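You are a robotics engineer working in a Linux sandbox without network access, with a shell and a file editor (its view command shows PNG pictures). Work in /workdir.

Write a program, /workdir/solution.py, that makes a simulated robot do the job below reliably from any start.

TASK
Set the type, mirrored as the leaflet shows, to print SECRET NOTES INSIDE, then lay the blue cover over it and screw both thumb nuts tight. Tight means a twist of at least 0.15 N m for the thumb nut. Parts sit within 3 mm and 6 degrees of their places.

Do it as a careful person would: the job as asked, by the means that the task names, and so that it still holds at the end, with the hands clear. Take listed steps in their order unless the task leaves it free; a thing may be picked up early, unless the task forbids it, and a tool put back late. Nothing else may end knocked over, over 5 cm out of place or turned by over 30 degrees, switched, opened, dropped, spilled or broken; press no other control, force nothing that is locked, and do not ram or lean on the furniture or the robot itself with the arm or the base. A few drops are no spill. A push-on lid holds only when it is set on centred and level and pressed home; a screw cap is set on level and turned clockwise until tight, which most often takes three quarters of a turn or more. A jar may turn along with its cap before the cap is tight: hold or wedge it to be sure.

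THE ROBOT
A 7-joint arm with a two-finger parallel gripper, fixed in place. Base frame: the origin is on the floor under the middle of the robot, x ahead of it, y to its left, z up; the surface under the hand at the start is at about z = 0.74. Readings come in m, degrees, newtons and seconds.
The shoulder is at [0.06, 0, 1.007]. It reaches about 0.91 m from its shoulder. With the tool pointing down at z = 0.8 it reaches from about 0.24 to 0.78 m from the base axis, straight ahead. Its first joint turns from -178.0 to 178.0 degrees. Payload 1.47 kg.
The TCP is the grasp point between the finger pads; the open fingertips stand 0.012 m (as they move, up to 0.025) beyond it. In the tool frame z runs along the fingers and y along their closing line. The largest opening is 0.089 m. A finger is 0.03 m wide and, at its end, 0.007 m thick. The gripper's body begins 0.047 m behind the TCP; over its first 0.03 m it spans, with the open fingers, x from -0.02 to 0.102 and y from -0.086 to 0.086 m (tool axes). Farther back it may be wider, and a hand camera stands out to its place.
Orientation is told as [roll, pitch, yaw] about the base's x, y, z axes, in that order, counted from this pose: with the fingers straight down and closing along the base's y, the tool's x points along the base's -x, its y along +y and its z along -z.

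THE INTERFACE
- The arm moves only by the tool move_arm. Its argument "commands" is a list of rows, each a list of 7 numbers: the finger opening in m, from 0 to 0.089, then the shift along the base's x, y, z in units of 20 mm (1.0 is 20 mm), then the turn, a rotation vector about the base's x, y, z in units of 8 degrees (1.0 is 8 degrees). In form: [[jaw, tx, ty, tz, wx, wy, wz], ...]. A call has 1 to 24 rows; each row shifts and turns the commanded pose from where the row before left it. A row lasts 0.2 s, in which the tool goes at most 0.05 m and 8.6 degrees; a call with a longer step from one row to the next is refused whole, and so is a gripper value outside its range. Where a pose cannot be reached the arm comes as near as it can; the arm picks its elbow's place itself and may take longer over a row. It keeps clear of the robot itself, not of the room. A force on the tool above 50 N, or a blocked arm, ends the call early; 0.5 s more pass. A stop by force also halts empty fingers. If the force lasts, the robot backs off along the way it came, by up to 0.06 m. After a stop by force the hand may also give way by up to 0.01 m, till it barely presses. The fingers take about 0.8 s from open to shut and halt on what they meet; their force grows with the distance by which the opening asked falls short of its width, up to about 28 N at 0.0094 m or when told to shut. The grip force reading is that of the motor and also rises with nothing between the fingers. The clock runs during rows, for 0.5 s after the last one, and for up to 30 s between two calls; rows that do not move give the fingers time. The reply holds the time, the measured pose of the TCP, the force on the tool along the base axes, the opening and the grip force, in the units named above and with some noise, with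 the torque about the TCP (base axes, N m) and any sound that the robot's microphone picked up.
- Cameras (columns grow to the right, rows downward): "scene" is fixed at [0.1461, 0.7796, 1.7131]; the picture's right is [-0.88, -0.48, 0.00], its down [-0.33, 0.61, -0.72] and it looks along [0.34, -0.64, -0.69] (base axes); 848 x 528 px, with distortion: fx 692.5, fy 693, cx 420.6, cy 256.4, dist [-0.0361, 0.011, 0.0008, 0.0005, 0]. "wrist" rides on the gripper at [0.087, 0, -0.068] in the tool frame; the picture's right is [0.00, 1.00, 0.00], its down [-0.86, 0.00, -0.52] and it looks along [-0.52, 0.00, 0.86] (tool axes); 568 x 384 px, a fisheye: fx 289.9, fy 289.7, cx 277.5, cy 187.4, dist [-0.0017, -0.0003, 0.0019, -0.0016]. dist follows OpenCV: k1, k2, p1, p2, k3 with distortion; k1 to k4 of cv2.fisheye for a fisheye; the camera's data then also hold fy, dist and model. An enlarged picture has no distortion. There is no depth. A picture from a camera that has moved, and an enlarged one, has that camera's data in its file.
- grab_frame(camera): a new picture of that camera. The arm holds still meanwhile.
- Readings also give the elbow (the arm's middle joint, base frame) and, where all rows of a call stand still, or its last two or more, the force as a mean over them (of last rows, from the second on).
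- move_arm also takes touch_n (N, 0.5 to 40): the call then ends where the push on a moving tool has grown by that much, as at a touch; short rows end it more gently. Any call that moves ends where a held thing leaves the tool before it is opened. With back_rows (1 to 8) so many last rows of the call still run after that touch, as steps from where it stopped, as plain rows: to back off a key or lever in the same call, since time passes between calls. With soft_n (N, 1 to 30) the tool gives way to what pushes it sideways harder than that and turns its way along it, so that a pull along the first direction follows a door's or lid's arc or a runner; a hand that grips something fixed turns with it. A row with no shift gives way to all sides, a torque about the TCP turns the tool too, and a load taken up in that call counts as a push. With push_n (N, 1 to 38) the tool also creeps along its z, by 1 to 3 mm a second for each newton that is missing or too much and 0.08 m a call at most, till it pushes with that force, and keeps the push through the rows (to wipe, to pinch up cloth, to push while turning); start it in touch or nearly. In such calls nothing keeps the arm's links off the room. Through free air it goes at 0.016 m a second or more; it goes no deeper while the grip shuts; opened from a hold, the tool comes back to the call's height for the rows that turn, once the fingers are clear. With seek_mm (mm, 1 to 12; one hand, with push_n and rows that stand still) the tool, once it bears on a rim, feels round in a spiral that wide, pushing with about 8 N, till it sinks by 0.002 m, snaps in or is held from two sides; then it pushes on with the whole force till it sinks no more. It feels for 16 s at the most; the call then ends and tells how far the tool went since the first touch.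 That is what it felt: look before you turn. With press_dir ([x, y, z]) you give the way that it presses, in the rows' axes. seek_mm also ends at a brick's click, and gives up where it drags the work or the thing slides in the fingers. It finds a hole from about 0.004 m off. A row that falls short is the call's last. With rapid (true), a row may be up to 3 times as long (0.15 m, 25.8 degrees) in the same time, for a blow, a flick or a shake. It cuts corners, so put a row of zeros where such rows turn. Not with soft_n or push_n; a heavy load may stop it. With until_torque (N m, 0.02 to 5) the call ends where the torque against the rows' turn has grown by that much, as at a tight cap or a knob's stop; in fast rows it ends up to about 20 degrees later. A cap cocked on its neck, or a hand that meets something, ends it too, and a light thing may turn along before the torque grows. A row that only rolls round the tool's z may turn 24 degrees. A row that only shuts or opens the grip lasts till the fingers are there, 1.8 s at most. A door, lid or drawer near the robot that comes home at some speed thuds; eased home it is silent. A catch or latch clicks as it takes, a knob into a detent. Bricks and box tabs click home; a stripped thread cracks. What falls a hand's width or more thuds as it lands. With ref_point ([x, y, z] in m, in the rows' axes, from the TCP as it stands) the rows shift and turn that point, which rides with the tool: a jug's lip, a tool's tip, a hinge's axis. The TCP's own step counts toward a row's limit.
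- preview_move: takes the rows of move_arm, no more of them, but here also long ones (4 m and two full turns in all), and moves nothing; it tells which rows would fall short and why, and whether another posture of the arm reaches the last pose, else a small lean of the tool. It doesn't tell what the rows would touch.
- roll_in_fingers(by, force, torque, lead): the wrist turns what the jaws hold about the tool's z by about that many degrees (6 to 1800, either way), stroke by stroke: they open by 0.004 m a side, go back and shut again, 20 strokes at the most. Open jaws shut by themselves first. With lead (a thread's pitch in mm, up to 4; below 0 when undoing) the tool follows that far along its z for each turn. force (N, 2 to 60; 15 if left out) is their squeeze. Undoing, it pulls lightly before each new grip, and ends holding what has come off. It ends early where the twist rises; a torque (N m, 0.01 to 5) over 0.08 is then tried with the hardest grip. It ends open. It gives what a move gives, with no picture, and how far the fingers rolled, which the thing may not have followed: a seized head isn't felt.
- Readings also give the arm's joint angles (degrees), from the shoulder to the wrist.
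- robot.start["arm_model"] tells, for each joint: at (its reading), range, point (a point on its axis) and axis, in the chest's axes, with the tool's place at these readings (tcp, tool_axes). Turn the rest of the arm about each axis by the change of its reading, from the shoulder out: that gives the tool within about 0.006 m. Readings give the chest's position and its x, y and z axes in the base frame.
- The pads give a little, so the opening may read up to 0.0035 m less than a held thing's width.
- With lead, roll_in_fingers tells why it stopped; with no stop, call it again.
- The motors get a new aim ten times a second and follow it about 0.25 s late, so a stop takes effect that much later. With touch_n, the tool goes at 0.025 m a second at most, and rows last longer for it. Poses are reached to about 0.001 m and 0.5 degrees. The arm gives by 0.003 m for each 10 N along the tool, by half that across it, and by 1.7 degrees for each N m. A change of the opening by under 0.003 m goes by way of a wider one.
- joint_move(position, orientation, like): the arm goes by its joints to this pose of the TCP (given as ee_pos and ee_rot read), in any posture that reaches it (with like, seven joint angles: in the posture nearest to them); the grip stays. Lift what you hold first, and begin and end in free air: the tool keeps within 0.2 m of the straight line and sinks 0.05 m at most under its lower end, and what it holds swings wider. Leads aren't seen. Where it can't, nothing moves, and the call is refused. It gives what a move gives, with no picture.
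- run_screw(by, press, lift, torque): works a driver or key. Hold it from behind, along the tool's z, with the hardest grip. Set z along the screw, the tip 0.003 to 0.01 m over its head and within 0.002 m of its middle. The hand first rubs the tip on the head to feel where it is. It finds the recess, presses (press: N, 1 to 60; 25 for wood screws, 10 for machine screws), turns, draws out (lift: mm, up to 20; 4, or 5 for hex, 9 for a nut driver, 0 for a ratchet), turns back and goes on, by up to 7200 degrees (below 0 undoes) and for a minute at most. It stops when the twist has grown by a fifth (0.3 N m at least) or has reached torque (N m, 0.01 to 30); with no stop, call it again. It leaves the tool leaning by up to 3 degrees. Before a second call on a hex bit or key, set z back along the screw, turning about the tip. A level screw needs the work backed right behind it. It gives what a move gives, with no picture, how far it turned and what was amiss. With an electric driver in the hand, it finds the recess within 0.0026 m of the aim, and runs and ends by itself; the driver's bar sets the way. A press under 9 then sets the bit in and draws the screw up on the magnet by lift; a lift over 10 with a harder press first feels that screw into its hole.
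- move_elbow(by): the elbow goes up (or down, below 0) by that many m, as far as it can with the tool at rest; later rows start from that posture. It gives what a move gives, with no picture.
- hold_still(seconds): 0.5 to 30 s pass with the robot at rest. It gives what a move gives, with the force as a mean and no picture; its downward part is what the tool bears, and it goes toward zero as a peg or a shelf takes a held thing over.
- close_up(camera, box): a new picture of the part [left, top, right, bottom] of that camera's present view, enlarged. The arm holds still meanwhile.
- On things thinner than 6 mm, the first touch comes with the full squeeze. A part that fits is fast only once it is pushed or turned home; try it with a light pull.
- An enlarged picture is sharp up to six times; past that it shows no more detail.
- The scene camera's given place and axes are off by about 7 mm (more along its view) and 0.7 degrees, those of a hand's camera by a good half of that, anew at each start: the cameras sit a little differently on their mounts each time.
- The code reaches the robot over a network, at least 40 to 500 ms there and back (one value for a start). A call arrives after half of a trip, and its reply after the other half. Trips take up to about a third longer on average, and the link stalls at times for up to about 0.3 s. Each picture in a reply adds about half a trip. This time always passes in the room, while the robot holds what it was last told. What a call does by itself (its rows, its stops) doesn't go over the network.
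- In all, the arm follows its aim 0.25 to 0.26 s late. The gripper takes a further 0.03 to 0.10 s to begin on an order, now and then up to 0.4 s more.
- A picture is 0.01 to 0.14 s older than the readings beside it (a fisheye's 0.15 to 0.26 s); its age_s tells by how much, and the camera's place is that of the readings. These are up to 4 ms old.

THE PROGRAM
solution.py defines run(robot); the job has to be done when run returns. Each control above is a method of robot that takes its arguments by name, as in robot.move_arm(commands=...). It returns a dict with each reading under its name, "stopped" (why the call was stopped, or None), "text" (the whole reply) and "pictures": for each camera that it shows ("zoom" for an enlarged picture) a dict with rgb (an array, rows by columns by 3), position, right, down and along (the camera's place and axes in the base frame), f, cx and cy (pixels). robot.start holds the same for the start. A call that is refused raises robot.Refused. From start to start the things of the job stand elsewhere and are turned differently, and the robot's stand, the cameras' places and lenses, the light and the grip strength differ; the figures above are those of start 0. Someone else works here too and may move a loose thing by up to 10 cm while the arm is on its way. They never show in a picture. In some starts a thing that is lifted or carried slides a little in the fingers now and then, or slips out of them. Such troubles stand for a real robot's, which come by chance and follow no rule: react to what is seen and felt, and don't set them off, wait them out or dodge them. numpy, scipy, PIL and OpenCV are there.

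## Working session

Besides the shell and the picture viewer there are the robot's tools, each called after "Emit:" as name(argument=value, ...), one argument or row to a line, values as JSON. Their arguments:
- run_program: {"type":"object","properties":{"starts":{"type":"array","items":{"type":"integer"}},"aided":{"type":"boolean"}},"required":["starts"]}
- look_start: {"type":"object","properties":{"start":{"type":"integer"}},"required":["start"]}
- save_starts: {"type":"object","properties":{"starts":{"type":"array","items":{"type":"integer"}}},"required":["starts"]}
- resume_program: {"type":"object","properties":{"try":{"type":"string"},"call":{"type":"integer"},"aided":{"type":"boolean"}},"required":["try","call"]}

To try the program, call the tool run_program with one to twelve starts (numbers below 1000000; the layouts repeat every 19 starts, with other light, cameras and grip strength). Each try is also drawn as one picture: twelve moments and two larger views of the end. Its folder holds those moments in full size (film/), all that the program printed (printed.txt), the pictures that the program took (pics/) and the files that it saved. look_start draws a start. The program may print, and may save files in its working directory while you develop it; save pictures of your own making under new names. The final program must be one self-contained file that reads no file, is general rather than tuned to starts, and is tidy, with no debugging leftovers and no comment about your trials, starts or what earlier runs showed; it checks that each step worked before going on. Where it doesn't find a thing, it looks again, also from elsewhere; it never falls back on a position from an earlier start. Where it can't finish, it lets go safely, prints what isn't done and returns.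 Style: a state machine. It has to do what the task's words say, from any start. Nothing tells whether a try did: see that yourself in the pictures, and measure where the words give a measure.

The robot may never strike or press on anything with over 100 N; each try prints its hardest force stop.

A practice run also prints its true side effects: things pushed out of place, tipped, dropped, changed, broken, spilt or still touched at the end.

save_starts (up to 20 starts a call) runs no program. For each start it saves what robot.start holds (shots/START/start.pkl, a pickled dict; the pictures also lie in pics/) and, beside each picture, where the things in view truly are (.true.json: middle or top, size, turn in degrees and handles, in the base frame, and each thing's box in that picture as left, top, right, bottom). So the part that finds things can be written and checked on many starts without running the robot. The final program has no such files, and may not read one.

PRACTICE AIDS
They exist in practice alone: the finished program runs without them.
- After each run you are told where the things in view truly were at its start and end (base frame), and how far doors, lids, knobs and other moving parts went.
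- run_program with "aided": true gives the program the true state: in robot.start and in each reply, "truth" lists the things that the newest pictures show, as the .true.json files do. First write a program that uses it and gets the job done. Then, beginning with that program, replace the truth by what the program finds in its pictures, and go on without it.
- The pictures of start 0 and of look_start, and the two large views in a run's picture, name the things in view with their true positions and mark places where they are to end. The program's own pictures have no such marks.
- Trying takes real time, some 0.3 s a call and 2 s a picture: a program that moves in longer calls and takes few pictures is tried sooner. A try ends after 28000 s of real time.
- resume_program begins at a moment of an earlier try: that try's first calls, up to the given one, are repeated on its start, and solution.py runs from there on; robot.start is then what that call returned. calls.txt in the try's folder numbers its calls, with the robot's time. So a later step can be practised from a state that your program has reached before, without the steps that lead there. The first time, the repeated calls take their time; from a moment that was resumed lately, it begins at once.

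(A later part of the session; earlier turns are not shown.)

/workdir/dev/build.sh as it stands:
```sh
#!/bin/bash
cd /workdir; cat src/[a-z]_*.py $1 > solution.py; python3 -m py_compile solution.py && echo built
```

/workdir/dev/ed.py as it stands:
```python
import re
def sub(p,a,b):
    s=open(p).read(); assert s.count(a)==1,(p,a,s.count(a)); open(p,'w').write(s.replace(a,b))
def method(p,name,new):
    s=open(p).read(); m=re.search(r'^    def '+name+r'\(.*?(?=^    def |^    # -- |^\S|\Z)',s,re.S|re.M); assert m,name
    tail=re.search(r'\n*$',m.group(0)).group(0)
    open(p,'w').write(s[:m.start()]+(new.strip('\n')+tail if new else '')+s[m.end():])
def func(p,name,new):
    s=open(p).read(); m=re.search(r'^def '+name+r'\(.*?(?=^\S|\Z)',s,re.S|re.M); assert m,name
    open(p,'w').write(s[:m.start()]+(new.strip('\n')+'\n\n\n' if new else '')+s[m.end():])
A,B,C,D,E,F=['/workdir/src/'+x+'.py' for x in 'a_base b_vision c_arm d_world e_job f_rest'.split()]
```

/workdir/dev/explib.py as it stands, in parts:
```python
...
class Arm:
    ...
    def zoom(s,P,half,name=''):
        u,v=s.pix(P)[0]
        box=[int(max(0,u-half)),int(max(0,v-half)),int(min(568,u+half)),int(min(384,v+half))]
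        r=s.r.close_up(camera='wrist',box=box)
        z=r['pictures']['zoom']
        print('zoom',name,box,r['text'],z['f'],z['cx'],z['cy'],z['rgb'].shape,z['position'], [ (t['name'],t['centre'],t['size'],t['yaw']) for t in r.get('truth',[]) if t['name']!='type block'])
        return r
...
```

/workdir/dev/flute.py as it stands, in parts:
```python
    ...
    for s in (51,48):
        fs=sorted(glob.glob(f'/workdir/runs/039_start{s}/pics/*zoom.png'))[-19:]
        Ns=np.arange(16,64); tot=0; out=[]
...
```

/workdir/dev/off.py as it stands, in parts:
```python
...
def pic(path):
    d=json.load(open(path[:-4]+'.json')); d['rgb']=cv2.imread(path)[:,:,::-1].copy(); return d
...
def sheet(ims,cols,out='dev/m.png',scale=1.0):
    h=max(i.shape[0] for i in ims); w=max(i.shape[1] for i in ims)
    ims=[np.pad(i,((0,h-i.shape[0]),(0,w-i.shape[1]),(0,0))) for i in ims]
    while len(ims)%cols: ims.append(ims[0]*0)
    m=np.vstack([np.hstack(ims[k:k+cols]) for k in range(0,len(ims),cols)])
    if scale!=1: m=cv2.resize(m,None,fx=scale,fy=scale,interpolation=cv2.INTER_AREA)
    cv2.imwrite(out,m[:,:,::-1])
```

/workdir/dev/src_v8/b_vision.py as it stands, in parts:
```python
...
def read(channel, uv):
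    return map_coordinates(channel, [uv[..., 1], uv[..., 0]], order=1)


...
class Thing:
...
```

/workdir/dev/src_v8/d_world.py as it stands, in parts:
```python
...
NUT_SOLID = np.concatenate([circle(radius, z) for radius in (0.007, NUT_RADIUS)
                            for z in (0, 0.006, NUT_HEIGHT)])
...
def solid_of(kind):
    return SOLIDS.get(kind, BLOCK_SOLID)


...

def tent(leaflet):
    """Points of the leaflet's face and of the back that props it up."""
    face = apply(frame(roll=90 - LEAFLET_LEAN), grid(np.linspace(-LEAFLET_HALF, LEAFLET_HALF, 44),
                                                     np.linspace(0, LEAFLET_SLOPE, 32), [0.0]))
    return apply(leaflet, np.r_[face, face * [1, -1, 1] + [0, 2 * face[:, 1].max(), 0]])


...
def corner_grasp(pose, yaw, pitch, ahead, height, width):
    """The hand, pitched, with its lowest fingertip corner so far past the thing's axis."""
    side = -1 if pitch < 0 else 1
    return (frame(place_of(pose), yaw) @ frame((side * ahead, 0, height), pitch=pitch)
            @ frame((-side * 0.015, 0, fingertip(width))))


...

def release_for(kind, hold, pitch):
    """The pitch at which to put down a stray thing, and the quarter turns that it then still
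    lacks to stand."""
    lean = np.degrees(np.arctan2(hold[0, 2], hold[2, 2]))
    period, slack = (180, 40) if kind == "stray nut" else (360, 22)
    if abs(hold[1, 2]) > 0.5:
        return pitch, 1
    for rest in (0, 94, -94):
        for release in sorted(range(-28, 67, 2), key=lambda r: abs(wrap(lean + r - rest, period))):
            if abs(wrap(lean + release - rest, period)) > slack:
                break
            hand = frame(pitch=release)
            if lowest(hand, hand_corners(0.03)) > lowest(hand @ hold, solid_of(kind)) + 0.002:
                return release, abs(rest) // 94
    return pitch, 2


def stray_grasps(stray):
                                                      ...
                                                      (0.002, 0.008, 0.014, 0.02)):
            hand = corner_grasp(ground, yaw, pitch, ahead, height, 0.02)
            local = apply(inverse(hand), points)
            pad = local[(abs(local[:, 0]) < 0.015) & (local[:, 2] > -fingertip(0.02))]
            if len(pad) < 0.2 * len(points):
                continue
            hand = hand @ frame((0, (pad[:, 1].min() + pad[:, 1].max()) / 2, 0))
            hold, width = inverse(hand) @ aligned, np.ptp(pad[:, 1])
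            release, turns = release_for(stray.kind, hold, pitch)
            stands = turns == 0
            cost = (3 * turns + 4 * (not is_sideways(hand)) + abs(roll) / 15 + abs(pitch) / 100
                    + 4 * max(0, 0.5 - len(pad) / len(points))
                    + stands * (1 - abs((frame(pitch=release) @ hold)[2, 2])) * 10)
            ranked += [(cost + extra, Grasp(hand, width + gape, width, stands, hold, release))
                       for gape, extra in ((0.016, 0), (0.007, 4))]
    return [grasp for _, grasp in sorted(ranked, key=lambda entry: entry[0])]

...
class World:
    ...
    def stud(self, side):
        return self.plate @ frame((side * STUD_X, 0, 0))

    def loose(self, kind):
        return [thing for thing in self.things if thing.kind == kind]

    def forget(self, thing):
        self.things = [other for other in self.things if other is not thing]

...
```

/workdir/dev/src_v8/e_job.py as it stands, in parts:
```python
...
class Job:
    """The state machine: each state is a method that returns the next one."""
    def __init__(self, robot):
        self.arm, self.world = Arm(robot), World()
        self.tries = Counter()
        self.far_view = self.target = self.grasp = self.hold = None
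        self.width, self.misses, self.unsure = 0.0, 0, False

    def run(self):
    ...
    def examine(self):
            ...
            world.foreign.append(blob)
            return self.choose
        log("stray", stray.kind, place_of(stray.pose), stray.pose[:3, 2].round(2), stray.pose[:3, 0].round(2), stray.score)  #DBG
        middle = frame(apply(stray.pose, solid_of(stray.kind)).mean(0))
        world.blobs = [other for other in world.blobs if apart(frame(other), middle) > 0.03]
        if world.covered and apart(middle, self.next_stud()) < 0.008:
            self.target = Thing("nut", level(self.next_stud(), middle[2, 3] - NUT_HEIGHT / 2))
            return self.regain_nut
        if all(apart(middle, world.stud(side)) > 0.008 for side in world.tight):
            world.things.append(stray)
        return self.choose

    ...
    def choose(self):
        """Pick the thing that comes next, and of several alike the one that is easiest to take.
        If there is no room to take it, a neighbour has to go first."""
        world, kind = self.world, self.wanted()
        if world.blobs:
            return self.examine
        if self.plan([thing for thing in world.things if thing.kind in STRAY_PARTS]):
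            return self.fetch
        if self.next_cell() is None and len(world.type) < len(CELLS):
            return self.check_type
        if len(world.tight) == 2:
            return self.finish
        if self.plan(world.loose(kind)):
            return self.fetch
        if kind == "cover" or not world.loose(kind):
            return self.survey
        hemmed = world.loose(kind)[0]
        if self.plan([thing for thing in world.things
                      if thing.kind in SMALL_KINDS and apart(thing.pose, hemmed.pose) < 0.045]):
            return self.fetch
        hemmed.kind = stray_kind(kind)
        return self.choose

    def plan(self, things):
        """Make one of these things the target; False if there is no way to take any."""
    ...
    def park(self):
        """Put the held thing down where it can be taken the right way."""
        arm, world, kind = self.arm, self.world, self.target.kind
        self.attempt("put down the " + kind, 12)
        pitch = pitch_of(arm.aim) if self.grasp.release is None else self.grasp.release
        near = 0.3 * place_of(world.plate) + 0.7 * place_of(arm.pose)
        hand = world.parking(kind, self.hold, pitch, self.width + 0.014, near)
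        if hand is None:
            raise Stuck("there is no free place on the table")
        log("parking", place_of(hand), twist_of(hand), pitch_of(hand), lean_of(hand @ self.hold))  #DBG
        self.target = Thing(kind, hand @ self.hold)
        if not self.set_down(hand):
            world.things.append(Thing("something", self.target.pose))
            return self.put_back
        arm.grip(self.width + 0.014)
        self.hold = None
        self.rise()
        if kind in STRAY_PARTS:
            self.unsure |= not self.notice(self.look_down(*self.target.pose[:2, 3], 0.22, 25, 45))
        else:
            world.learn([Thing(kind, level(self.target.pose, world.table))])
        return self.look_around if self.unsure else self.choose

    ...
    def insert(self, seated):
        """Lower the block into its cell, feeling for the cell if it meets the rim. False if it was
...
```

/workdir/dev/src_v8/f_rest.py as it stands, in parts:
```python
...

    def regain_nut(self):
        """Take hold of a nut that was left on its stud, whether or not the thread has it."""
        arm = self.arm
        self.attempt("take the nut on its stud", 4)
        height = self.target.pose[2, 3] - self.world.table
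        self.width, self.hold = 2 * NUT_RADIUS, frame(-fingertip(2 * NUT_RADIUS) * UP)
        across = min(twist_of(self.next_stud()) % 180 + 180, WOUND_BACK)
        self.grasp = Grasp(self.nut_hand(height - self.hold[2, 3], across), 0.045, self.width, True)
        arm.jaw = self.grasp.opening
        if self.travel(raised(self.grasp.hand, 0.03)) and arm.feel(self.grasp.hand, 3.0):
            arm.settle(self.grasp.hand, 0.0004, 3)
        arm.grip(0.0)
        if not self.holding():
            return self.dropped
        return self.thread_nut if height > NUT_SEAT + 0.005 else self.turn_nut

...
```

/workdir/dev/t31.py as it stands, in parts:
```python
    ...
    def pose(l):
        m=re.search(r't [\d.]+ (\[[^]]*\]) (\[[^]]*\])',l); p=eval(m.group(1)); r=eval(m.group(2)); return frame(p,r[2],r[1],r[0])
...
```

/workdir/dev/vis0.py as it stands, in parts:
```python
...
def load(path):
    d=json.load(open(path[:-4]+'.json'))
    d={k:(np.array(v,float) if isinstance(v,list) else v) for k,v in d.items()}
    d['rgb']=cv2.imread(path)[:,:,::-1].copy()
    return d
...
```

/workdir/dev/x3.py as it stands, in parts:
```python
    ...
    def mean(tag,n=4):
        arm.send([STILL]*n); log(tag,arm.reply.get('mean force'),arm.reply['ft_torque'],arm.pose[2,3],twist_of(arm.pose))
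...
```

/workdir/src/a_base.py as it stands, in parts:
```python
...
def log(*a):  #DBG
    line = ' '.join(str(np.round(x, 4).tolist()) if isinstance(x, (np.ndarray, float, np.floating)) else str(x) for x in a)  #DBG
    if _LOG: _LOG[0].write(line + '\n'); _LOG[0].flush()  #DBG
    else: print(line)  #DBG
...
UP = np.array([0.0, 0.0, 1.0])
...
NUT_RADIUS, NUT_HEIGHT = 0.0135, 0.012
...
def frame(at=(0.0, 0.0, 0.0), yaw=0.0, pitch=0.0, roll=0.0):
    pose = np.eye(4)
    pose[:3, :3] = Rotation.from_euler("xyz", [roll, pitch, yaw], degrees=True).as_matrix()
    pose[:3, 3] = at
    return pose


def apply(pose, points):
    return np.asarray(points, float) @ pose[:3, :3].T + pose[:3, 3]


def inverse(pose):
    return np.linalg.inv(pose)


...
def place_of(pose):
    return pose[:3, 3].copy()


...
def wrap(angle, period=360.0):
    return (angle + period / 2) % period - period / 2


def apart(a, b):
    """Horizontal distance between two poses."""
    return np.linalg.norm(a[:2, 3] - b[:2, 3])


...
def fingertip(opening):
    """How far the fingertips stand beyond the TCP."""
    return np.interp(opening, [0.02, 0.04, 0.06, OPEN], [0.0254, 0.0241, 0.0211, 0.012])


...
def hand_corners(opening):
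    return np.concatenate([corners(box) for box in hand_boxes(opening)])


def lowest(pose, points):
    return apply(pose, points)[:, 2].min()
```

View /workdir/dev/m.png

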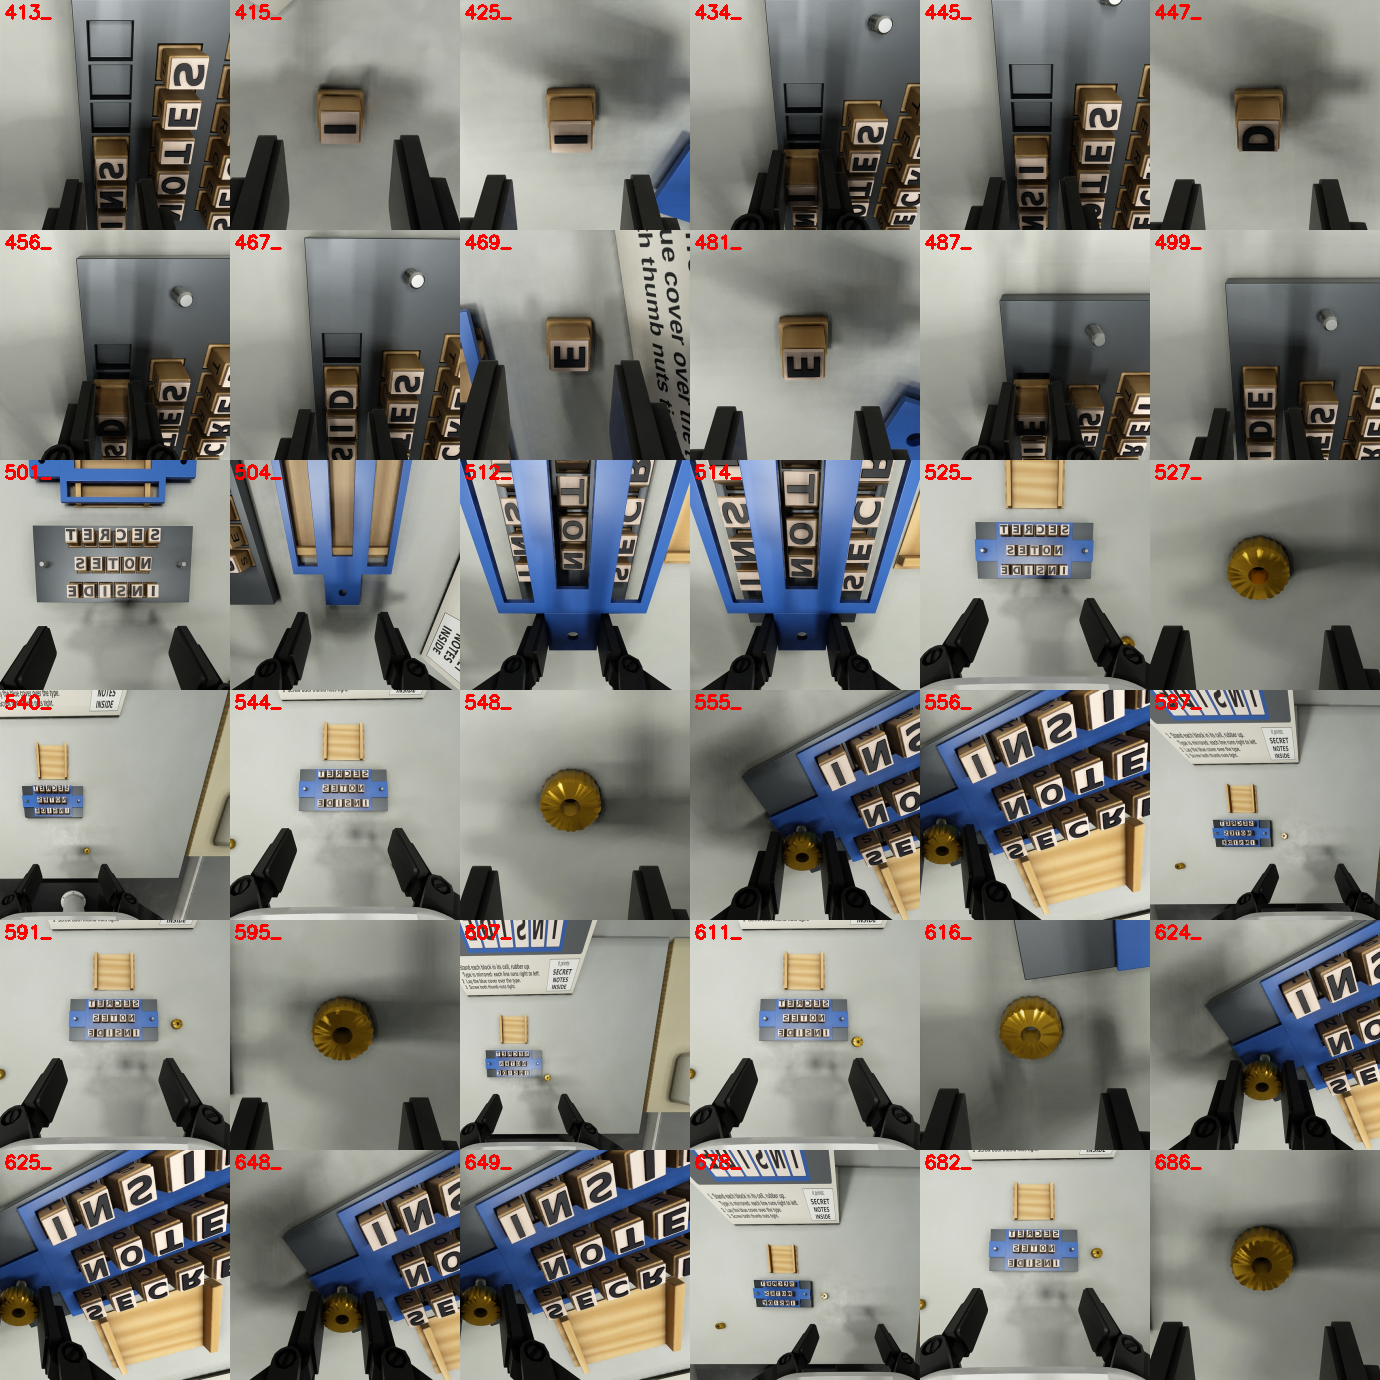

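```bash
cd /workdir && python3 - <<'E'
import sys; sys.path.insert(0,'dev')
from off import *
def g(n,box=None):
    i=pic(f'runs/045_start79/pics/{n}_zoom.png')['rgb']
    x,y,h=box; i=cv2.resize(i[y-h:y+h,x-h:x+h],(330,330),interpolation=cv2.INTER_CUBIC); cv2.putText(i,str(n),(4,18),0,0.6,(255,0,0),2); return i
ims=[g(n,(275,275,110)) for n in (527,548,595,616)]+[g(n,(280,385,95)) for n in (555,624,648,694,718,765,838,908)]
sheet(ims,4)
E
awk '$1>=512 && $1<=680' runs/045_start79/calls.txt | awk '{printf "%s:%s:%.0f ", $1, substr($4,1,2), $2-p; p=$2}'
```

```text
512:mo:822 513:mo:6 514:mo:4 515:mo:2 516:mo:2 517:mo:2 518:mo:2 519:mo:2 520:mo:2 521:mo:2 522:mo:1 523:mo:1 524:mo:1 525:mo:5 526:mo:3 527:mo:2 528:mo:1 529:mo:1 530:mo:2 531:jo:3 532:mo:1 533:mo:1 534:cl:0 535:jo:3 536:mo:1 537:mo:1 538:cl:0 539:jo:5 540:mo:2 541:mo:1 542:cl:0 543:mo:3 544:mo:1 545:mo:1 546:mo:1 547:mo:1 548:mo:1 549:mo:1 550:mo:1 551:jo:2 552:mo:1 553:mo:1 554:cl:0 555:jo:2 556:mo:1 557:mo:1 558:cl:0 559:jo:6 560:mo:1 561:mo:2 562:cl:0 563:mo:3 564:mo:1 565:mo:1 566:mo:1 567:mo:1 568:mo:3 569:mo:2 570:cl:0 571:cl:0 572:mo:1 573:mo:1 574:mo:1 575:mo:1 576:mo:1 577:mo:1 578:mo:3 579:mo:2 580:mo:6 581:mo:4 582:mo:2 583:mo:1 584:mo:2 585:mo:2 586:mo:2 587:mo:2 588:mo:2 589:mo:2 590:mo:1 591:mo:6 592:mo:5 593:cl:0 594:cl:0 595:mo:1 596:mo:1 597:mo:1 598:mo:1 599:mo:3 600:mo:2 601:mo:6 602:mo:4 603:mo:2 604:mo:2 605:mo:1 606:mo:2 607:mo:2 608:mo:2 609:mo:2 610:mo:2 611:mo:1 612:mo:1 613:mo:5 614:mo:3 615:mo:2 616:mo:1 617:mo:1 618:mo:1 619:jo:2 620:mo:1 621:mo:1 622:cl:0 623:jo:3 624:mo:1 625:mo:1 626:cl:0 627:jo:5 628:mo:1 629:mo:2 630:cl:0 631:mo:3 632:mo:1 633:mo:1 634:mo:1 635:mo:1 636:mo:5 637:mo:2 638:cl:0 639:cl:0 640:mo:1 641:mo:1 642:mo:1 643:mo:1 644:mo:1 645:mo:1 646:mo:3 647:mo:2 648:mo:6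 649:mo:4 650:mo:2 651:mo:2 652:mo:2 653:mo:2 654:mo:2 655:mo:2 656:mo:1 657:mo:2 658:mo:1 659:mo:6 660:mo:5 661:cl:0 662:cl:0 663:mo:1 664:mo:1 665:mo:1 666:mo:1 667:mo:1 668:mo:1 669:mo:3 670:mo:2 671:mo:6 672:mo:4 673:mo:2 674:mo:2 675:mo:2 676:mo:2 677:mo:1 678:mo:2 679:mo:2 680:mo:2 
```

View /workdir/dev/m.png

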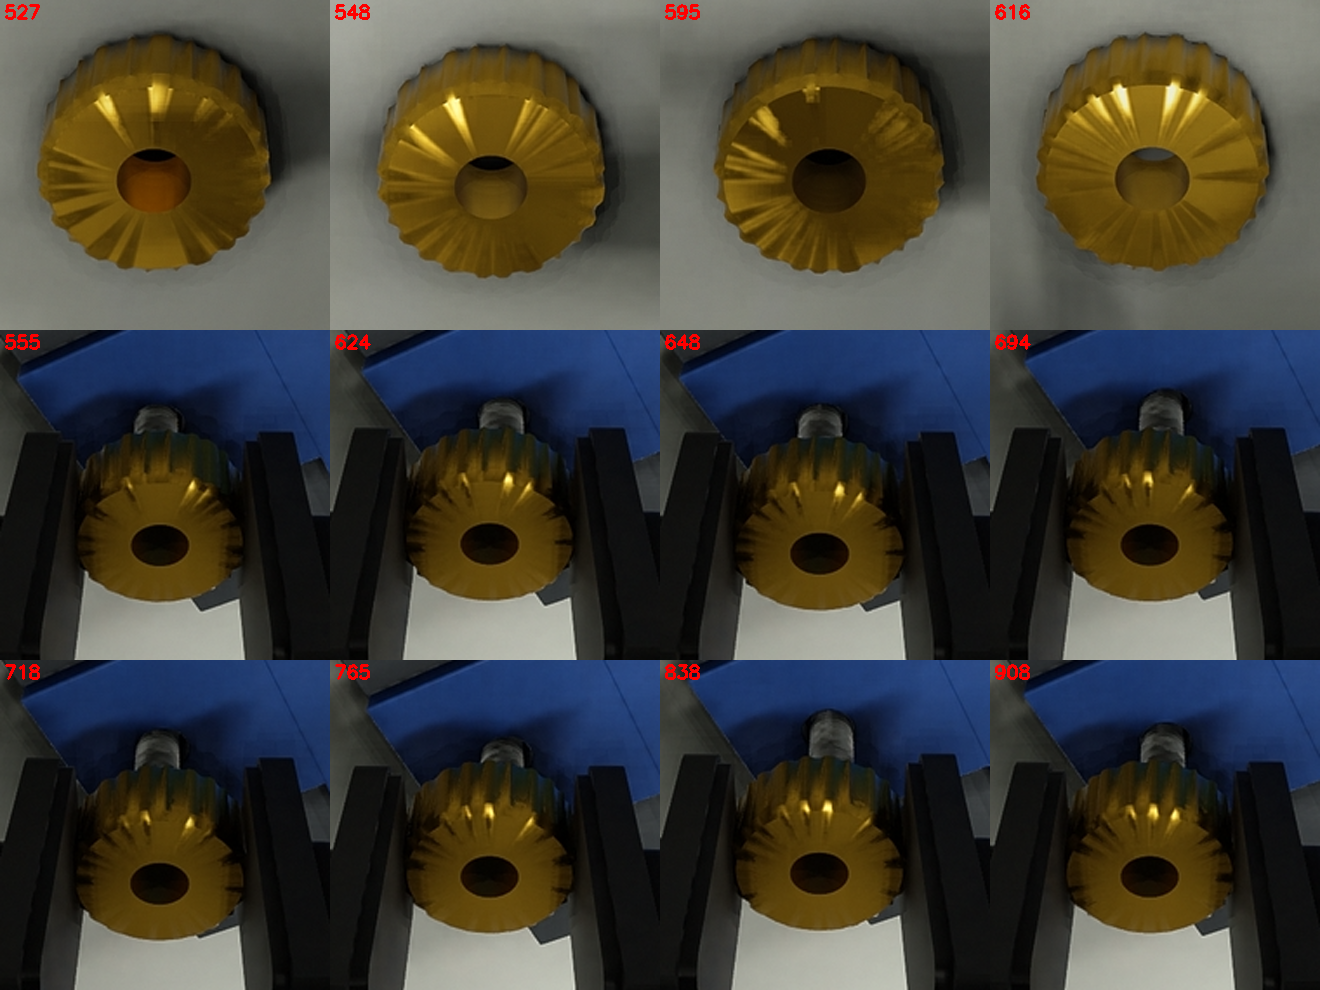

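```bash
cd /workdir && python3 - <<'E'
import glob,re
for f in sorted(glob.glob('runs/*/log.txt')):
    t=open(f).read()
    if 'DROPPED nut' in t or 'stray stray nut' in t:
        ev=[]
        L=t.split('\n')
        for i,l in enumerate(L):
            if l.startswith('DROPPED nut'): ev.append('DROP')
            elif l.startswith('STATE park') and 'stray nut' in l: ev.append('straypark')
            elif l.startswith('nut sunk'): ev.append(l[9:])
            elif l.startswith('STATE turn_nut') and ev and ev[-1][0]=='0': ev.append('OK')
        print(f[5:-8],' '.join(ev))
E
python3 - <<'E'
import sys; sys.path.insert(0,'/workdir/dev')
from off import *
ims=[]
for r in sorted(glob.glob('/workdir/runs/045_start*')):
    fs=sorted(glob.glob(r+'/pics/*zoom.png'),key=lambda f:int(os.path.basename(f).split('_')[0]))[-75:]
    k=0
    for f in fs:
        j=json.load(open(f[:-4]+'.json'))
        if not 900<j['f']<1100: continue
        i=pic(f)['rgb']; c=i[235:315,235:315].reshape(-1,3).astype(float).mean(0)
        if c[2]<0.3*c[0] and k<3:
            k+=1; i=np.ascontiguousarray(i[180:370,180:370]); cv2.putText(i,r[-2:]+':'+os.path.basename(f)[:3],(2,14),0,0.5,(255,0,0),1); ims.append(i)
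sheet(ims,7,out='/workdir/dev/m.png')
E
```

```text
022_start2 DROP straypark 0.0319 0.0277 OK
023_start3 DROP 0.0283 OK 0.0283 OK
024_start10 
030_start20 DROP 0.0286 OK 0.0283 OK
034_start12 DROP straypark 0.0318 OK DROP 0.0283 OK
034_start16 DROP DROP straypark 0.0303 OK DROP 0.0273 OK DROP straypark straypark straypark straypark straypark straypark straypark straypark
034_start2 DROP straypark 0.0283 OK 0.0314 OK DROP straypark straypark straypark straypark straypark straypark straypark straypark straypark straypark straypark straypark straypark
034_start28 DROP straypark 0.0305 OK 0.0317 OK DROP straypark straypark straypark straypark straypark straypark straypark straypark straypark
035_start12 0.0318 DROP 0.0294 OK 0.0282 OK DROP 0.0291 OK
035_start2 0.0322 DROP 0.0298 OK 0.0273 OK DROP 0.03 OK
035_start28 0.0319 DROP 0.0316 OK 0.0284 OK DROP 0.0293 OK
035_start7 0.0319 DROP 0.0295 OK 0.032 OK DROP 0.0293 OK
036_start38 DROP DROP straypark 0.0281 OK DROP 0.0285 OK
036_start41 0.0285 OK DROP 0.0283 OK
036_start43 DROP 0.0281 OK 0.0286 OK
036_start45 0.0279 OK DROP 0.0283 OK
040_start45 DROP 0.0281 OK
042_start65 DROP 0.0246 0.0287 0.0266 OK 0.0258 OK
043_start65 0.0282 OK DROP 0.0283 OK
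```

View /workdir/dev/m.png

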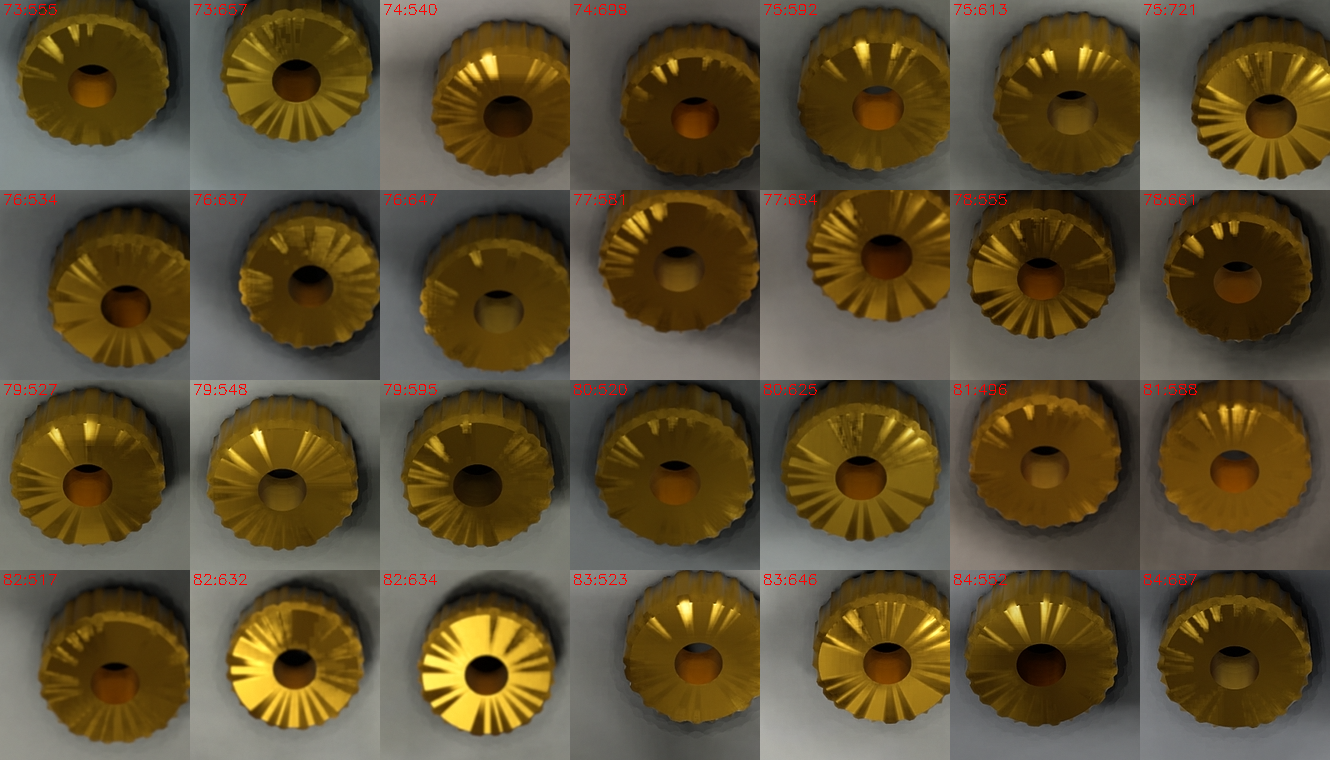

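```bash
cd /workdir && sed -n '/^@dataclass/,/^def block_corners/p' src/b_vision.py; sed -n '/^STRAY_PARTS/,/^def find_blobs/p;/^def fit_stray/,/^def jacobian/p' src/b_vision.py; python3 -c "
import json
for s in (79,):
    print(json.load(open(f'runs/045_start{s}/pics/000_wrist.json')))"
```

```text
@dataclass
class Thing:
    kind: str
    pose: np.ndarray
    score: float = 0.0


def block_corners(pose):
STRAY_PARTS = {"stray block": (corners(FOOT), corners(STEM)),
               "stray nut": (nut_corners(np.eye(4)),)}
RUBBER_CORNERS = corners((RUBBER[0], (*RUBBER[1][:2], LETTER_HEIGHT)))
ATTITUDES = [(heading, lean, spin) for lean in (0, 25, 55, 94, 135, 180)
             for heading in range(0, 360, 24 if lean % 180 else 360) for spin in range(0, 180, 30)]


def inside(view, points, uv):
    """How many pixels deep these pixels lie in the silhouette of a convex thing."""
    hull = cv2.convexHull(np.float32(view.project(points)))[:, 0]
    normals = (np.roll(hull, -1, 0) - hull)[:, ::-1] * [-1, 1]
    normals /= np.linalg.norm(normals, axis=1, keepdims=True) + 1e-9
    return (uv @ normals.T - (hull * normals).sum(1)).min(1)


def warm_shape(view, kind, pose, uv, blur):
    """How far these pixels would show the wood or brass of a thing in that pose, from 0 to 1."""
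    depth = np.max([inside(view, apply(pose, part), uv) for part in STRAY_PARTS[kind]], 0)
    if kind == "stray block" and apply(inverse(pose), view.eye)[2] > STEM[1][2]:
        depth = np.minimum(depth, -inside(view, apply(pose, RUBBER_CORNERS), uv))
    return expit(depth / (blur * view.scale(place_of(pose))))


def fit_stray(evidence, near):
def fit_stray(evidence, near):
    """The block or nut, lying anyhow near that point, that explains what several views show.
    """The block or nut, lying anyhow near that point, that explains what several views show.
    Each piece of evidence is a view, its unexplained warm pixels and the pixels that count."""
    Each piece of evidence is a view, its unexplained warm pixels and the pixels that count."""
    disc = grid(*[np.arange(-0.03, 0.0301, 0.0013)] * 2)
    disc = grid(*[np.arange(-0.03, 0.0301, 0.0013)] * 2)
    disc = disc[np.linalg.norm(disc, axis=1) < 0.03]
    disc = disc[np.linalg.norm(disc, axis=1) < 0.03]
    for _ in range(3):
    for _ in range(3):
        seen = []
        seen = []
        for view, warm, counts in evidence:
        for view, warm, counts in evidence:
            uv = view.project(near) + disc * view.scale(near)
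            uv = view.project(near) + disc * view.scale(near)
            uv = uv[read(np.float32(counts), uv) > 0.99]
            uv = uv[read(np.float32(counts), uv) > 0.99]
            seen.append((view, uv, read(warm, uv)))
            seen.append((view, uv, read(warm, uv)))
        middles = [(view, warm @ uv / warm.sum()) for view, uv, warm in seen if warm.sum() > 25]
        middles = [(view, warm @ uv / warm.sum()) for view, uv, warm in seen if warm.sum() > 25]
        if len(middles) < 2:
        if len(middles) < 2:
            return None
            return None
        near = least_squares(lambda point: np.concatenate(
        near = least_squares(lambda point: np.concatenate(
            [*(view.project(point) - uv for view, uv in middles), 50 * (point - near)]), near).x
            [*(view.project(point) - uv for view, uv in middles), 50 * (point - near)]), near).x
    warm = np.concatenate([part for _, _, part in seen])
    warm = np.concatenate([part for _, _, part in seen])


    def shape(kind, pose, blur):
    def shape(kind, pose, blur):
        return np.concatenate([warm_shape(view, kind, pose, uv, blur) for view, uv, _ in seen])
        return np.concatenate([warm_shape(view, kind, pose, uv, blur) for view, uv, _ in seen])


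    def refine(kind, pose):
    def refine(kind, pose):
        for blur in (0.0012, 0.0004):
        for blur in (0.0012, 0.0004):
            def rest(x):
            def rest(x):
                return shape(kind, nudged(pose, x, FREE), blur) - warm
                return shape(kind, nudged(pose, x, FREE), blur) - warm


            change = least_squares(rest, np.zeros(6), lambda x: jacobian(rest, x),
            change = least_squares(rest, np.zeros(6), lambda x: jacobian(rest, x),
                                   x_scale=(1, 1, 1, 4, 4, 4), ftol=1e-3, max_nfev=20).x
                                   x_scale=(1, 1, 1, 4, 4, 4), ftol=1e-3, max_nfev=20).x
            pose = nudged(pose, change, FREE)
            pose = nudged(pose, change, FREE)
        model = shape(kind, pose, 0.0002)
        model = shape(kind, pose, 0.0002)
        return Thing(kind, pose, 2 * (model @ warm) / (model @ model + warm @ warm))
        return Thing(kind, pose, 2 * (model @ warm) / (model @ model + warm @ warm))


    fits = []
    fits = []
    for kind, height, count in (("stray block", 0.013, 8), ("stray nut", NUT_HEIGHT / 2, 2)):
    for kind, height, count in (("stray block", 0.013, 8), ("stray nut", NUT_HEIGHT / 2, 2)):
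        poses = [frame(near, heading, lean) @ frame((0, 0, -height), spin)
        poses = [frame(near, heading, lean) @ frame((0, 0, -height), spin)
                 for heading, lean, spin in ATTITUDES if kind == "stray block" or not spin]
                 for heading, lean, spin in ATTITUDES if kind == "stray block" or not spin]
        poses.sort(key=lambda pose: np.linalg.norm(shape(kind, pose, 0.0012) - warm))
        poses.sort(key=lambda pose: np.linalg.norm(shape(kind, pose, 0.0012) - warm))
        fits += [refine(kind, pose) for pose in poses[:count]]
        fits += [refine(kind, pose) for pose in poses[:count]]
    log("stray fits", [(f.kind[6], round(float(f.score), 3), round(lean_of(f.pose))) for f in fits])  #DBG
    log("stray fits", [(f.kind[6], round(float(f.score), 3), round(lean_of(f.pose))) for f in fits])  #DBG
    return max(fits, key=lambda fit: fit.score)
    return max(fits, key=lambda fit: fit.score)




def jacobian(function, x, step=0.05):
def jacobian(function, x, step=0.05):
    at = function(x)
    return np.transpose([(function(x + step * change) - at) / step for change in np.eye(len(x))])


def calibrate(views, plate):
    """Fit how the camera sits and where the plate lies to pictures from several sides."""
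    def matches(depth):
        for view in views:
            view.set_mount(np.r_[0, 0, depth, 0, 0, 0])
        return [find_plate(view, plate[2, 3], place_of(plate), 0.16, yaw_of(plate), 8)
                for view in views]

    depth = max(np.arange(-0.03, 0.031, 0.004),
                key=lambda depth: sum(score for _, score in matches(depth)))
    found = [fit_edges(view, view.light, pose, plate_edges, FREE, (0.004, 0.003, 0.002))[2]
             for view, (pose, _) in zip(views, matches(depth))]
    log("depth", depth)  #DBG

    def residuals(x):
        for view in views:
            view.set_mount(x[:6] / 1000)
        pose = nudged(plate, x[6:], (0, 1, 2, 5))
        return np.concatenate([misfit(view, pose, edges) for view, edges in zip(views, found)])

    x = np.r_[0, 0, 1000 * depth, np.zeros(7)]
    for scale, reach in ((5.0, 0.003), (1.0, 0.002), (0.4, 0.0015), (0.4, 0.0015)):
        x = least_squares(lambda x: np.r_[residuals(x), 0.02 * x], x,
                          loss="cauchy", f_scale=scale).x
        residuals(x)
        pose = nudged(plate, x[6:], (0, 1, 2, 5))
        found = [trace(view, view.light, pose, plate_edges(view, pose), reach, 0.02)
                 for view in views]
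    shares = [(abs(misfit(view, pose, edges)) < 0.7).sum() / max(edges[3], 60)
              for view, edges in zip(views, found)]
    log("calibration", x.round(2), np.round(shares, 2), [e[3] for e in found], place_of(pose).round(5), yaw_of(pose))  #DBG
    return x[:6] / 1000, pose, min(shares)


{'position': [0.3741, 0.0448, 1.0605], 'right': [0.0018, 1.0, -0.0013], 'down': [0.8556, -0.0009, 0.5176], 'along': [0.5176, -0.0021, -0.8556], 'f': 289.9, 'cx': 277.5, 'cy': 187.4, 'fy': 289.7, 'dist': [-0.0017, -0.0003, 0.0019, -0.0016], 'model': 'fisheye', 'age_s': 0.221}
```

```bash
cd /workdir && cat > dev/t.py <<'E'
import sys; sys.path.insert(0,'dev')
from off import *
nut=frame((0.55,0.2,0.74))
pts=apply(nut,NUT_SOLID)
for pitch in (45,55,65):
  for ahead in (-0.004,0,0.004,0.008,0.012):
    for height in (0.002,0.005):
      hand=corner_grasp(nut,90,pitch,ahead,height,0.027)
      hold=inverse(hand)@frame(place_of(nut),90)
      loc=apply(hold,NUT_SOLID); pad=((abs(loc[:,0])<0.015)&(loc[:,2]>-fingertip(0.027))).mean()
      c=apply(hold,(0,0,0.006))*1000
      print(pitch,ahead,height,'centre in hand',c.round(1),'pad %.2f'%pad,[ (r,round(1000*(lowest(frame(pitch=r)@hold,NUT_SOLID)-lowest(frame(pitch=r),hand_corners(0.03))),1)) for r in (-20,-28,-34,-40)], 'hand low',round(1000*(lowest(hand,hand_corners(0.04))-0.74),1))
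E
python3 dev/t.py
```

```text
45 -0.004 0.002 centre in hand [ 15.    0.  -19.3] pad 0.34 [(-20, np.float64(0.6)), (-28, np.float64(4.2)), (-34, np.float64(6.9)), (-40, np.float64(13.3))] hand low 2.6
45 -0.004 0.005 centre in hand [ 17.1   0.  -21.4] pad 0.20 [(-20, np.float64(-0.6)), (-28, np.float64(3.4)), (-34, np.float64(6.3)), (-40, np.float64(13.0))] hand low 5.6
45 0 0.002 centre in hand [ 12.2   0.  -22.1] pad 0.38 [(-20, np.float64(-3.0)), (-28, np.float64(0.4)), (-34, np.float64(3.0)), (-40, np.float64(9.3))] hand low 2.6
45 0 0.005 centre in hand [ 14.3   0.  -24.2] pad 0.26 [(-20, np.float64(-4.3)), (-28, np.float64(-0.5)), (-34, np.float64(2.4)), (-40, np.float64(9.1))] hand low 5.6
45 0.004 0.002 centre in hand [  9.3   0.  -24.9] pad 0.37 [(-20, np.float64(-6.6)), (-28, np.float64(-3.4)), (-34, np.float64(-0.9)), (-40, np.float64(5.3))] hand low 2.6
45 0.004 0.005 centre in hand [ 11.5   0.  -27.1] pad 0.20 [(-20, np.float64(-7.9)), (-28, np.float64(-4.3)), (-34, np.float64(-1.5)), (-40, np.float64(5.1))] hand low 5.6
45 0.008 0.002 centre in hand [  6.5   0.  -27.8] pad 0.28 [(-20, np.float64(-10.3)), (-28, np.float64(-7.2)), (-34, np.float64(-4.9)), (-40, np.float64(1.3))] hand low 2.6
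45 0.008 0.005 centre in hand [  8.6   0.  -29.9] pad 0.16 [(-20, np.float64(-11.5)), (-28, np.float64(-8.1)), (-34, np.float64(-5.4)), (-40, np.float64(1.1))] hand low 5.6
45 0.012 0.002 centre in hand [  3.7   0.  -30.6] pad 0.19 [(-20, np.float64(-13.9)), (-28, np.float64(-11.1)), (-34, np.float64(-8.8)), (-40, np.float64(-2.6))] hand low 2.6
45 0.012 0.005 centre in hand [  5.8   0.  -32.7] pad 0.11 [(-20, np.float64(-15.1)), (-28, np.float64(-11.9)), (-34, np.float64(-9.4)), (-40, np.float64(-2.9))] hand low 5.6
55 -0.004 0.002 centre in hand [ 14.    0.  -19.4] pad 0.39 [(-20, np.float64(0.4)), (-28, np.float64(4.2)), (-34, np.float64(7.1)), (-40, np.float64(12.6))] hand low 2.5
55 -0.004 0.005 centre in hand [ 16.5   0.  -21.1] pad 0.22 [(-20, np.float64(-0.4)), (-28, np.float64(3.9)), (-34, np.float64(7.0)), (-40, np.float64(12.9))] hand low 5.5
55 0 0.002 centre in hand [ 11.7  -0.  -22.7] pad 0.38 [(-20, np.float64(-3.5)), (-28, np.float64(0.3)), (-34, np.float64(3.1)), (-40, np.float64(8.6))] hand low 2.5
55 0 0.005 centre in hand [ 14.2  -0.  -24.4] pad 0.22 [(-20, np.float64(-4.3)), (-28, np.float64(-0.1)), (-34, np.float64(3.0)), (-40, np.float64(8.9))] hand low 5.5
55 0.004 0.002 centre in hand [  9.4  -0.  -25.9] pad 0.31 [(-20, np.float64(-7.3)), (-28, np.float64(-3.7)), (-34, np.float64(-0.9)), (-40, np.float64(4.6))] hand low 2.5
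55 0.004 0.005 centre in hand [ 11.9  -0.  -27.6] pad 0.22 [(-20, np.float64(-8.1)), (-28, np.float64(-4.1)), (-34, np.float64(-1.0)), (-40, np.float64(4.9))] hand low 5.5
55 0.008 0.002 centre in hand [  7.1  -0.  -29.2] pad 0.25 [(-20, np.float64(-11.2)), (-28, np.float64(-7.7)), (-34, np.float64(-4.9)), (-40, np.float64(0.6))] hand low 2.5
55 0.008 0.005 centre in hand [  9.6  -0.  -30.9] pad 0.14 [(-20, np.float64(-12.0)), (-28, np.float64(-8.0)), (-34, np.float64(-5.0)), (-40, np.float64(0.9))] hand low 5.5
55 0.012 0.002 centre in hand [  4.8  -0.  -32.5] pad 0.15 [(-20, np.float64(-15.1)), (-28, np.float64(-11.6)), (-34, np.float64(-8.9)), (-40, np.float64(-3.3))] hand low 2.5
55 0.012 0.005 centre in hand [  7.3  -0.  -34.2] pad 0.08 [(-20, np.float64(-15.8)), (-28, np.float64(-12.0)), (-34, np.float64(-9.0)), (-40, np.float64(-3.1))] hand low 5.5
65 -0.004 0.002 centre in hand [ 13.1   0.  -19.6] pad 0.41 [(-20, np.float64(0.4)), (-28, np.float64(3.9)), (-34, np.float64(5.7)), (-40, np.float64(11.2))] hand low 2.4
65 -0.004 0.005 centre in hand [ 15.8   0.  -20.9] pad 0.28 [(-20, np.float64(0.2)), (-28, np.float64(4.1)), (-34, np.float64(6.1)), (-40, np.float64(11.9))] hand low 5.4
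65 0 0.002 centre in hand [ 11.4   0.  -23.3] pad 0.37 [(-20, np.float64(-3.5)), (-28, np.float64(-0.1)), (-34, np.float64(1.7)), (-40, np.float64(7.3))] hand low 2.4
65 0 0.005 centre in hand [ 14.1   0.  -24.5] pad 0.24 [(-20, np.float64(-3.8)), (-28, np.float64(0.1)), (-34, np.float64(2.2)), (-40, np.float64(8.1))] hand low 5.4
65 0.004 0.002 centre in hand [  9.7   0.  -26.9] pad 0.30 [(-20, np.float64(-7.5)), (-28, np.float64(-4.1)), (-34, np.float64(-2.2)), (-40, np.float64(3.4))] hand low 2.4
65 0.004 0.005 centre in hand [ 12.4   0.  -28.1] pad 0.18 [(-20, np.float64(-7.8)), (-28, np.float64(-3.9)), (-34, np.float64(-1.8)), (-40, np.float64(4.2))] hand low 5.4
65 0.008 0.002 centre in hand [  8.    0.  -30.5] pad 0.22 [(-20, np.float64(-11.5)), (-28, np.float64(-8.1)), (-34, np.float64(-6.2)), (-40, np.float64(-0.4))] hand low 2.4
65 0.008 0.005 centre in hand [ 10.7   0.  -31.8] pad 0.12 [(-20, np.float64(-11.8)), (-28, np.float64(-7.9)), (-34, np.float64(-5.7)), (-40, np.float64(0.4))] hand low 5.4
65 0.012 0.002 centre in hand [  6.3   0.  -34.1] pad 0.08 [(-20, np.float64(-15.5)), (-28, np.float64(-12.1)), (-34, np.float64(-10.1)), (-40, np.float64(-4.3))] hand low 2.4
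65 0.012 0.005 centre in hand [  9.    0.  -35.4] pad 0.08 [(-20, np.float64(-15.8)), (-28, np.float64(-11.9)), (-34, np.float64(-9.7)), (-40, np.float64(-3.5))] hand low 5.4
```

```bash
cd /workdir && python3 - <<'E'
import sys; sys.path.insert(0,'dev')
from ed import *
sub(B,'''class Thing:
    kind: str
    pose: np.ndarray
    score: float = 0.0
''','''class Thing:
    """Something on the table, and how well it was seen. A nut looks the same from both sides; it is
    sided while it is being turned over."""
    kind: str
    pose: np.ndarray
    score: float = 0.0
    sided: bool = False
''')
sub(D,'def release_for(kind, hold, pitch):','def release_for(stray, hold, pitch):')
sub(D,'''    period, slack = (180, 40) if kind == "stray nut" else (360, 22)
''','''    is_nut, points = stray.kind == "stray nut", solid_of(stray.kind)
    period = 180 if is_nut and not stray.sided else 360
''')
sub(D,'''            if abs(wrap(lean + release - rest, period)) > slack:
''','''            if abs(wrap(lean + release - rest, period)) > (40 if is_nut and not rest else 22):
''')
sub(D,'lowest(hand @ hold, solid_of(kind)) + 0.002','lowest(hand @ hold, points) + 0.002')
sub(D,'release_for(stray.kind, hold, pitch)','release_for(stray, hold, pitch)')
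sub(D,'''def tent(leaflet):''','''def turned_over(nut):
    """The same nut, with its other side taken for its top."""
    return Thing("stray nut", nut.pose @ frame(NUT_HEIGHT * UP, pitch=180), nut.score, True)


def tent(leaflet):''')
sub(E,'''        self.target = Thing(kind, hand @ self.hold)
        if not self.set_down''','''        self.target = Thing(kind, hand @ self.hold, sided=self.target.sided)
        if not self.set_down''')
sub(E,'''        if all(apart(middle, world.stud(side)) > 0.008 for side in world.tight):
''','''        if stray.kind == "stray nut" and self.target and self.target.sided:
            stray.sided = stray.pose[:3, 2] @ self.target.pose[:3, 2] > 0
            stray = stray if stray.sided else turned_over(stray)
            log("SIDED", stray.pose[:3, 2], self.target.pose[:3, 2], apart(stray.pose, self.target.pose))  #DBG
        if all(apart(middle, world.stud(side)) > 0.008 for side in world.tight):
''')
sub(E,'''            return self.finish
        if self.plan(world.loose(kind)):
''','''            return self.finish
        if self.tries["missed the stud"] >= 4 and world.loose("nut"):
            return self.turn_over
        if self.plan(world.loose(kind)):
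''')
sub(F,'''    def regain_nut(self):''','''    def turn_over(self):
        """The thread keeps refusing the nut that was last put down: try its other side."""
        world = self.world
        nut = min(world.loose("nut"), key=lambda nut: apart(nut.pose, self.target.pose))
        world.forget(nut)
        world.things.append(turned_over(nut))
        self.tries["missed the stud"] = 0
        return self.choose

    def regain_nut(self):''')
sub(F,'''                self.hold = None
                return self.turn_nut
''','''                self.hold, self.tries["missed the stud"] = None, 0
                return self.turn_nut
''')
E
cat > dev/x16.py <<'E'

# dev: except for one start, skip the type and turn the first nut over on purpose
_run=run
def run(robot):
    if abs(robot.start['pictures']['wrist']['position'][0]-0.3741)<0.0004 and abs(robot.start['pictures']['wrist']['position'][1]-0.0448)<0.0004:
        return _run(robot)
    Job.next_cell=lambda self:None
    def check_type(self):
        self.world.type={i:None for i in range(17)}; return self.choose
    Job.check_type=check_type
    Job.read_type=lambda self,view:self.tries.update({"missed the stud":4})
    Job.track_type=lambda self,view:not self.world.covered
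    Job.missing=lambda self:Counter(["nut"]*(2-len(self.world.tight))+["cover"]*(not self.world.covered))-Counter(t.kind for t in self.world.things)
    return _run(robot)
E
sh dev/build.sh dev/x16.py
```

```text
built
```

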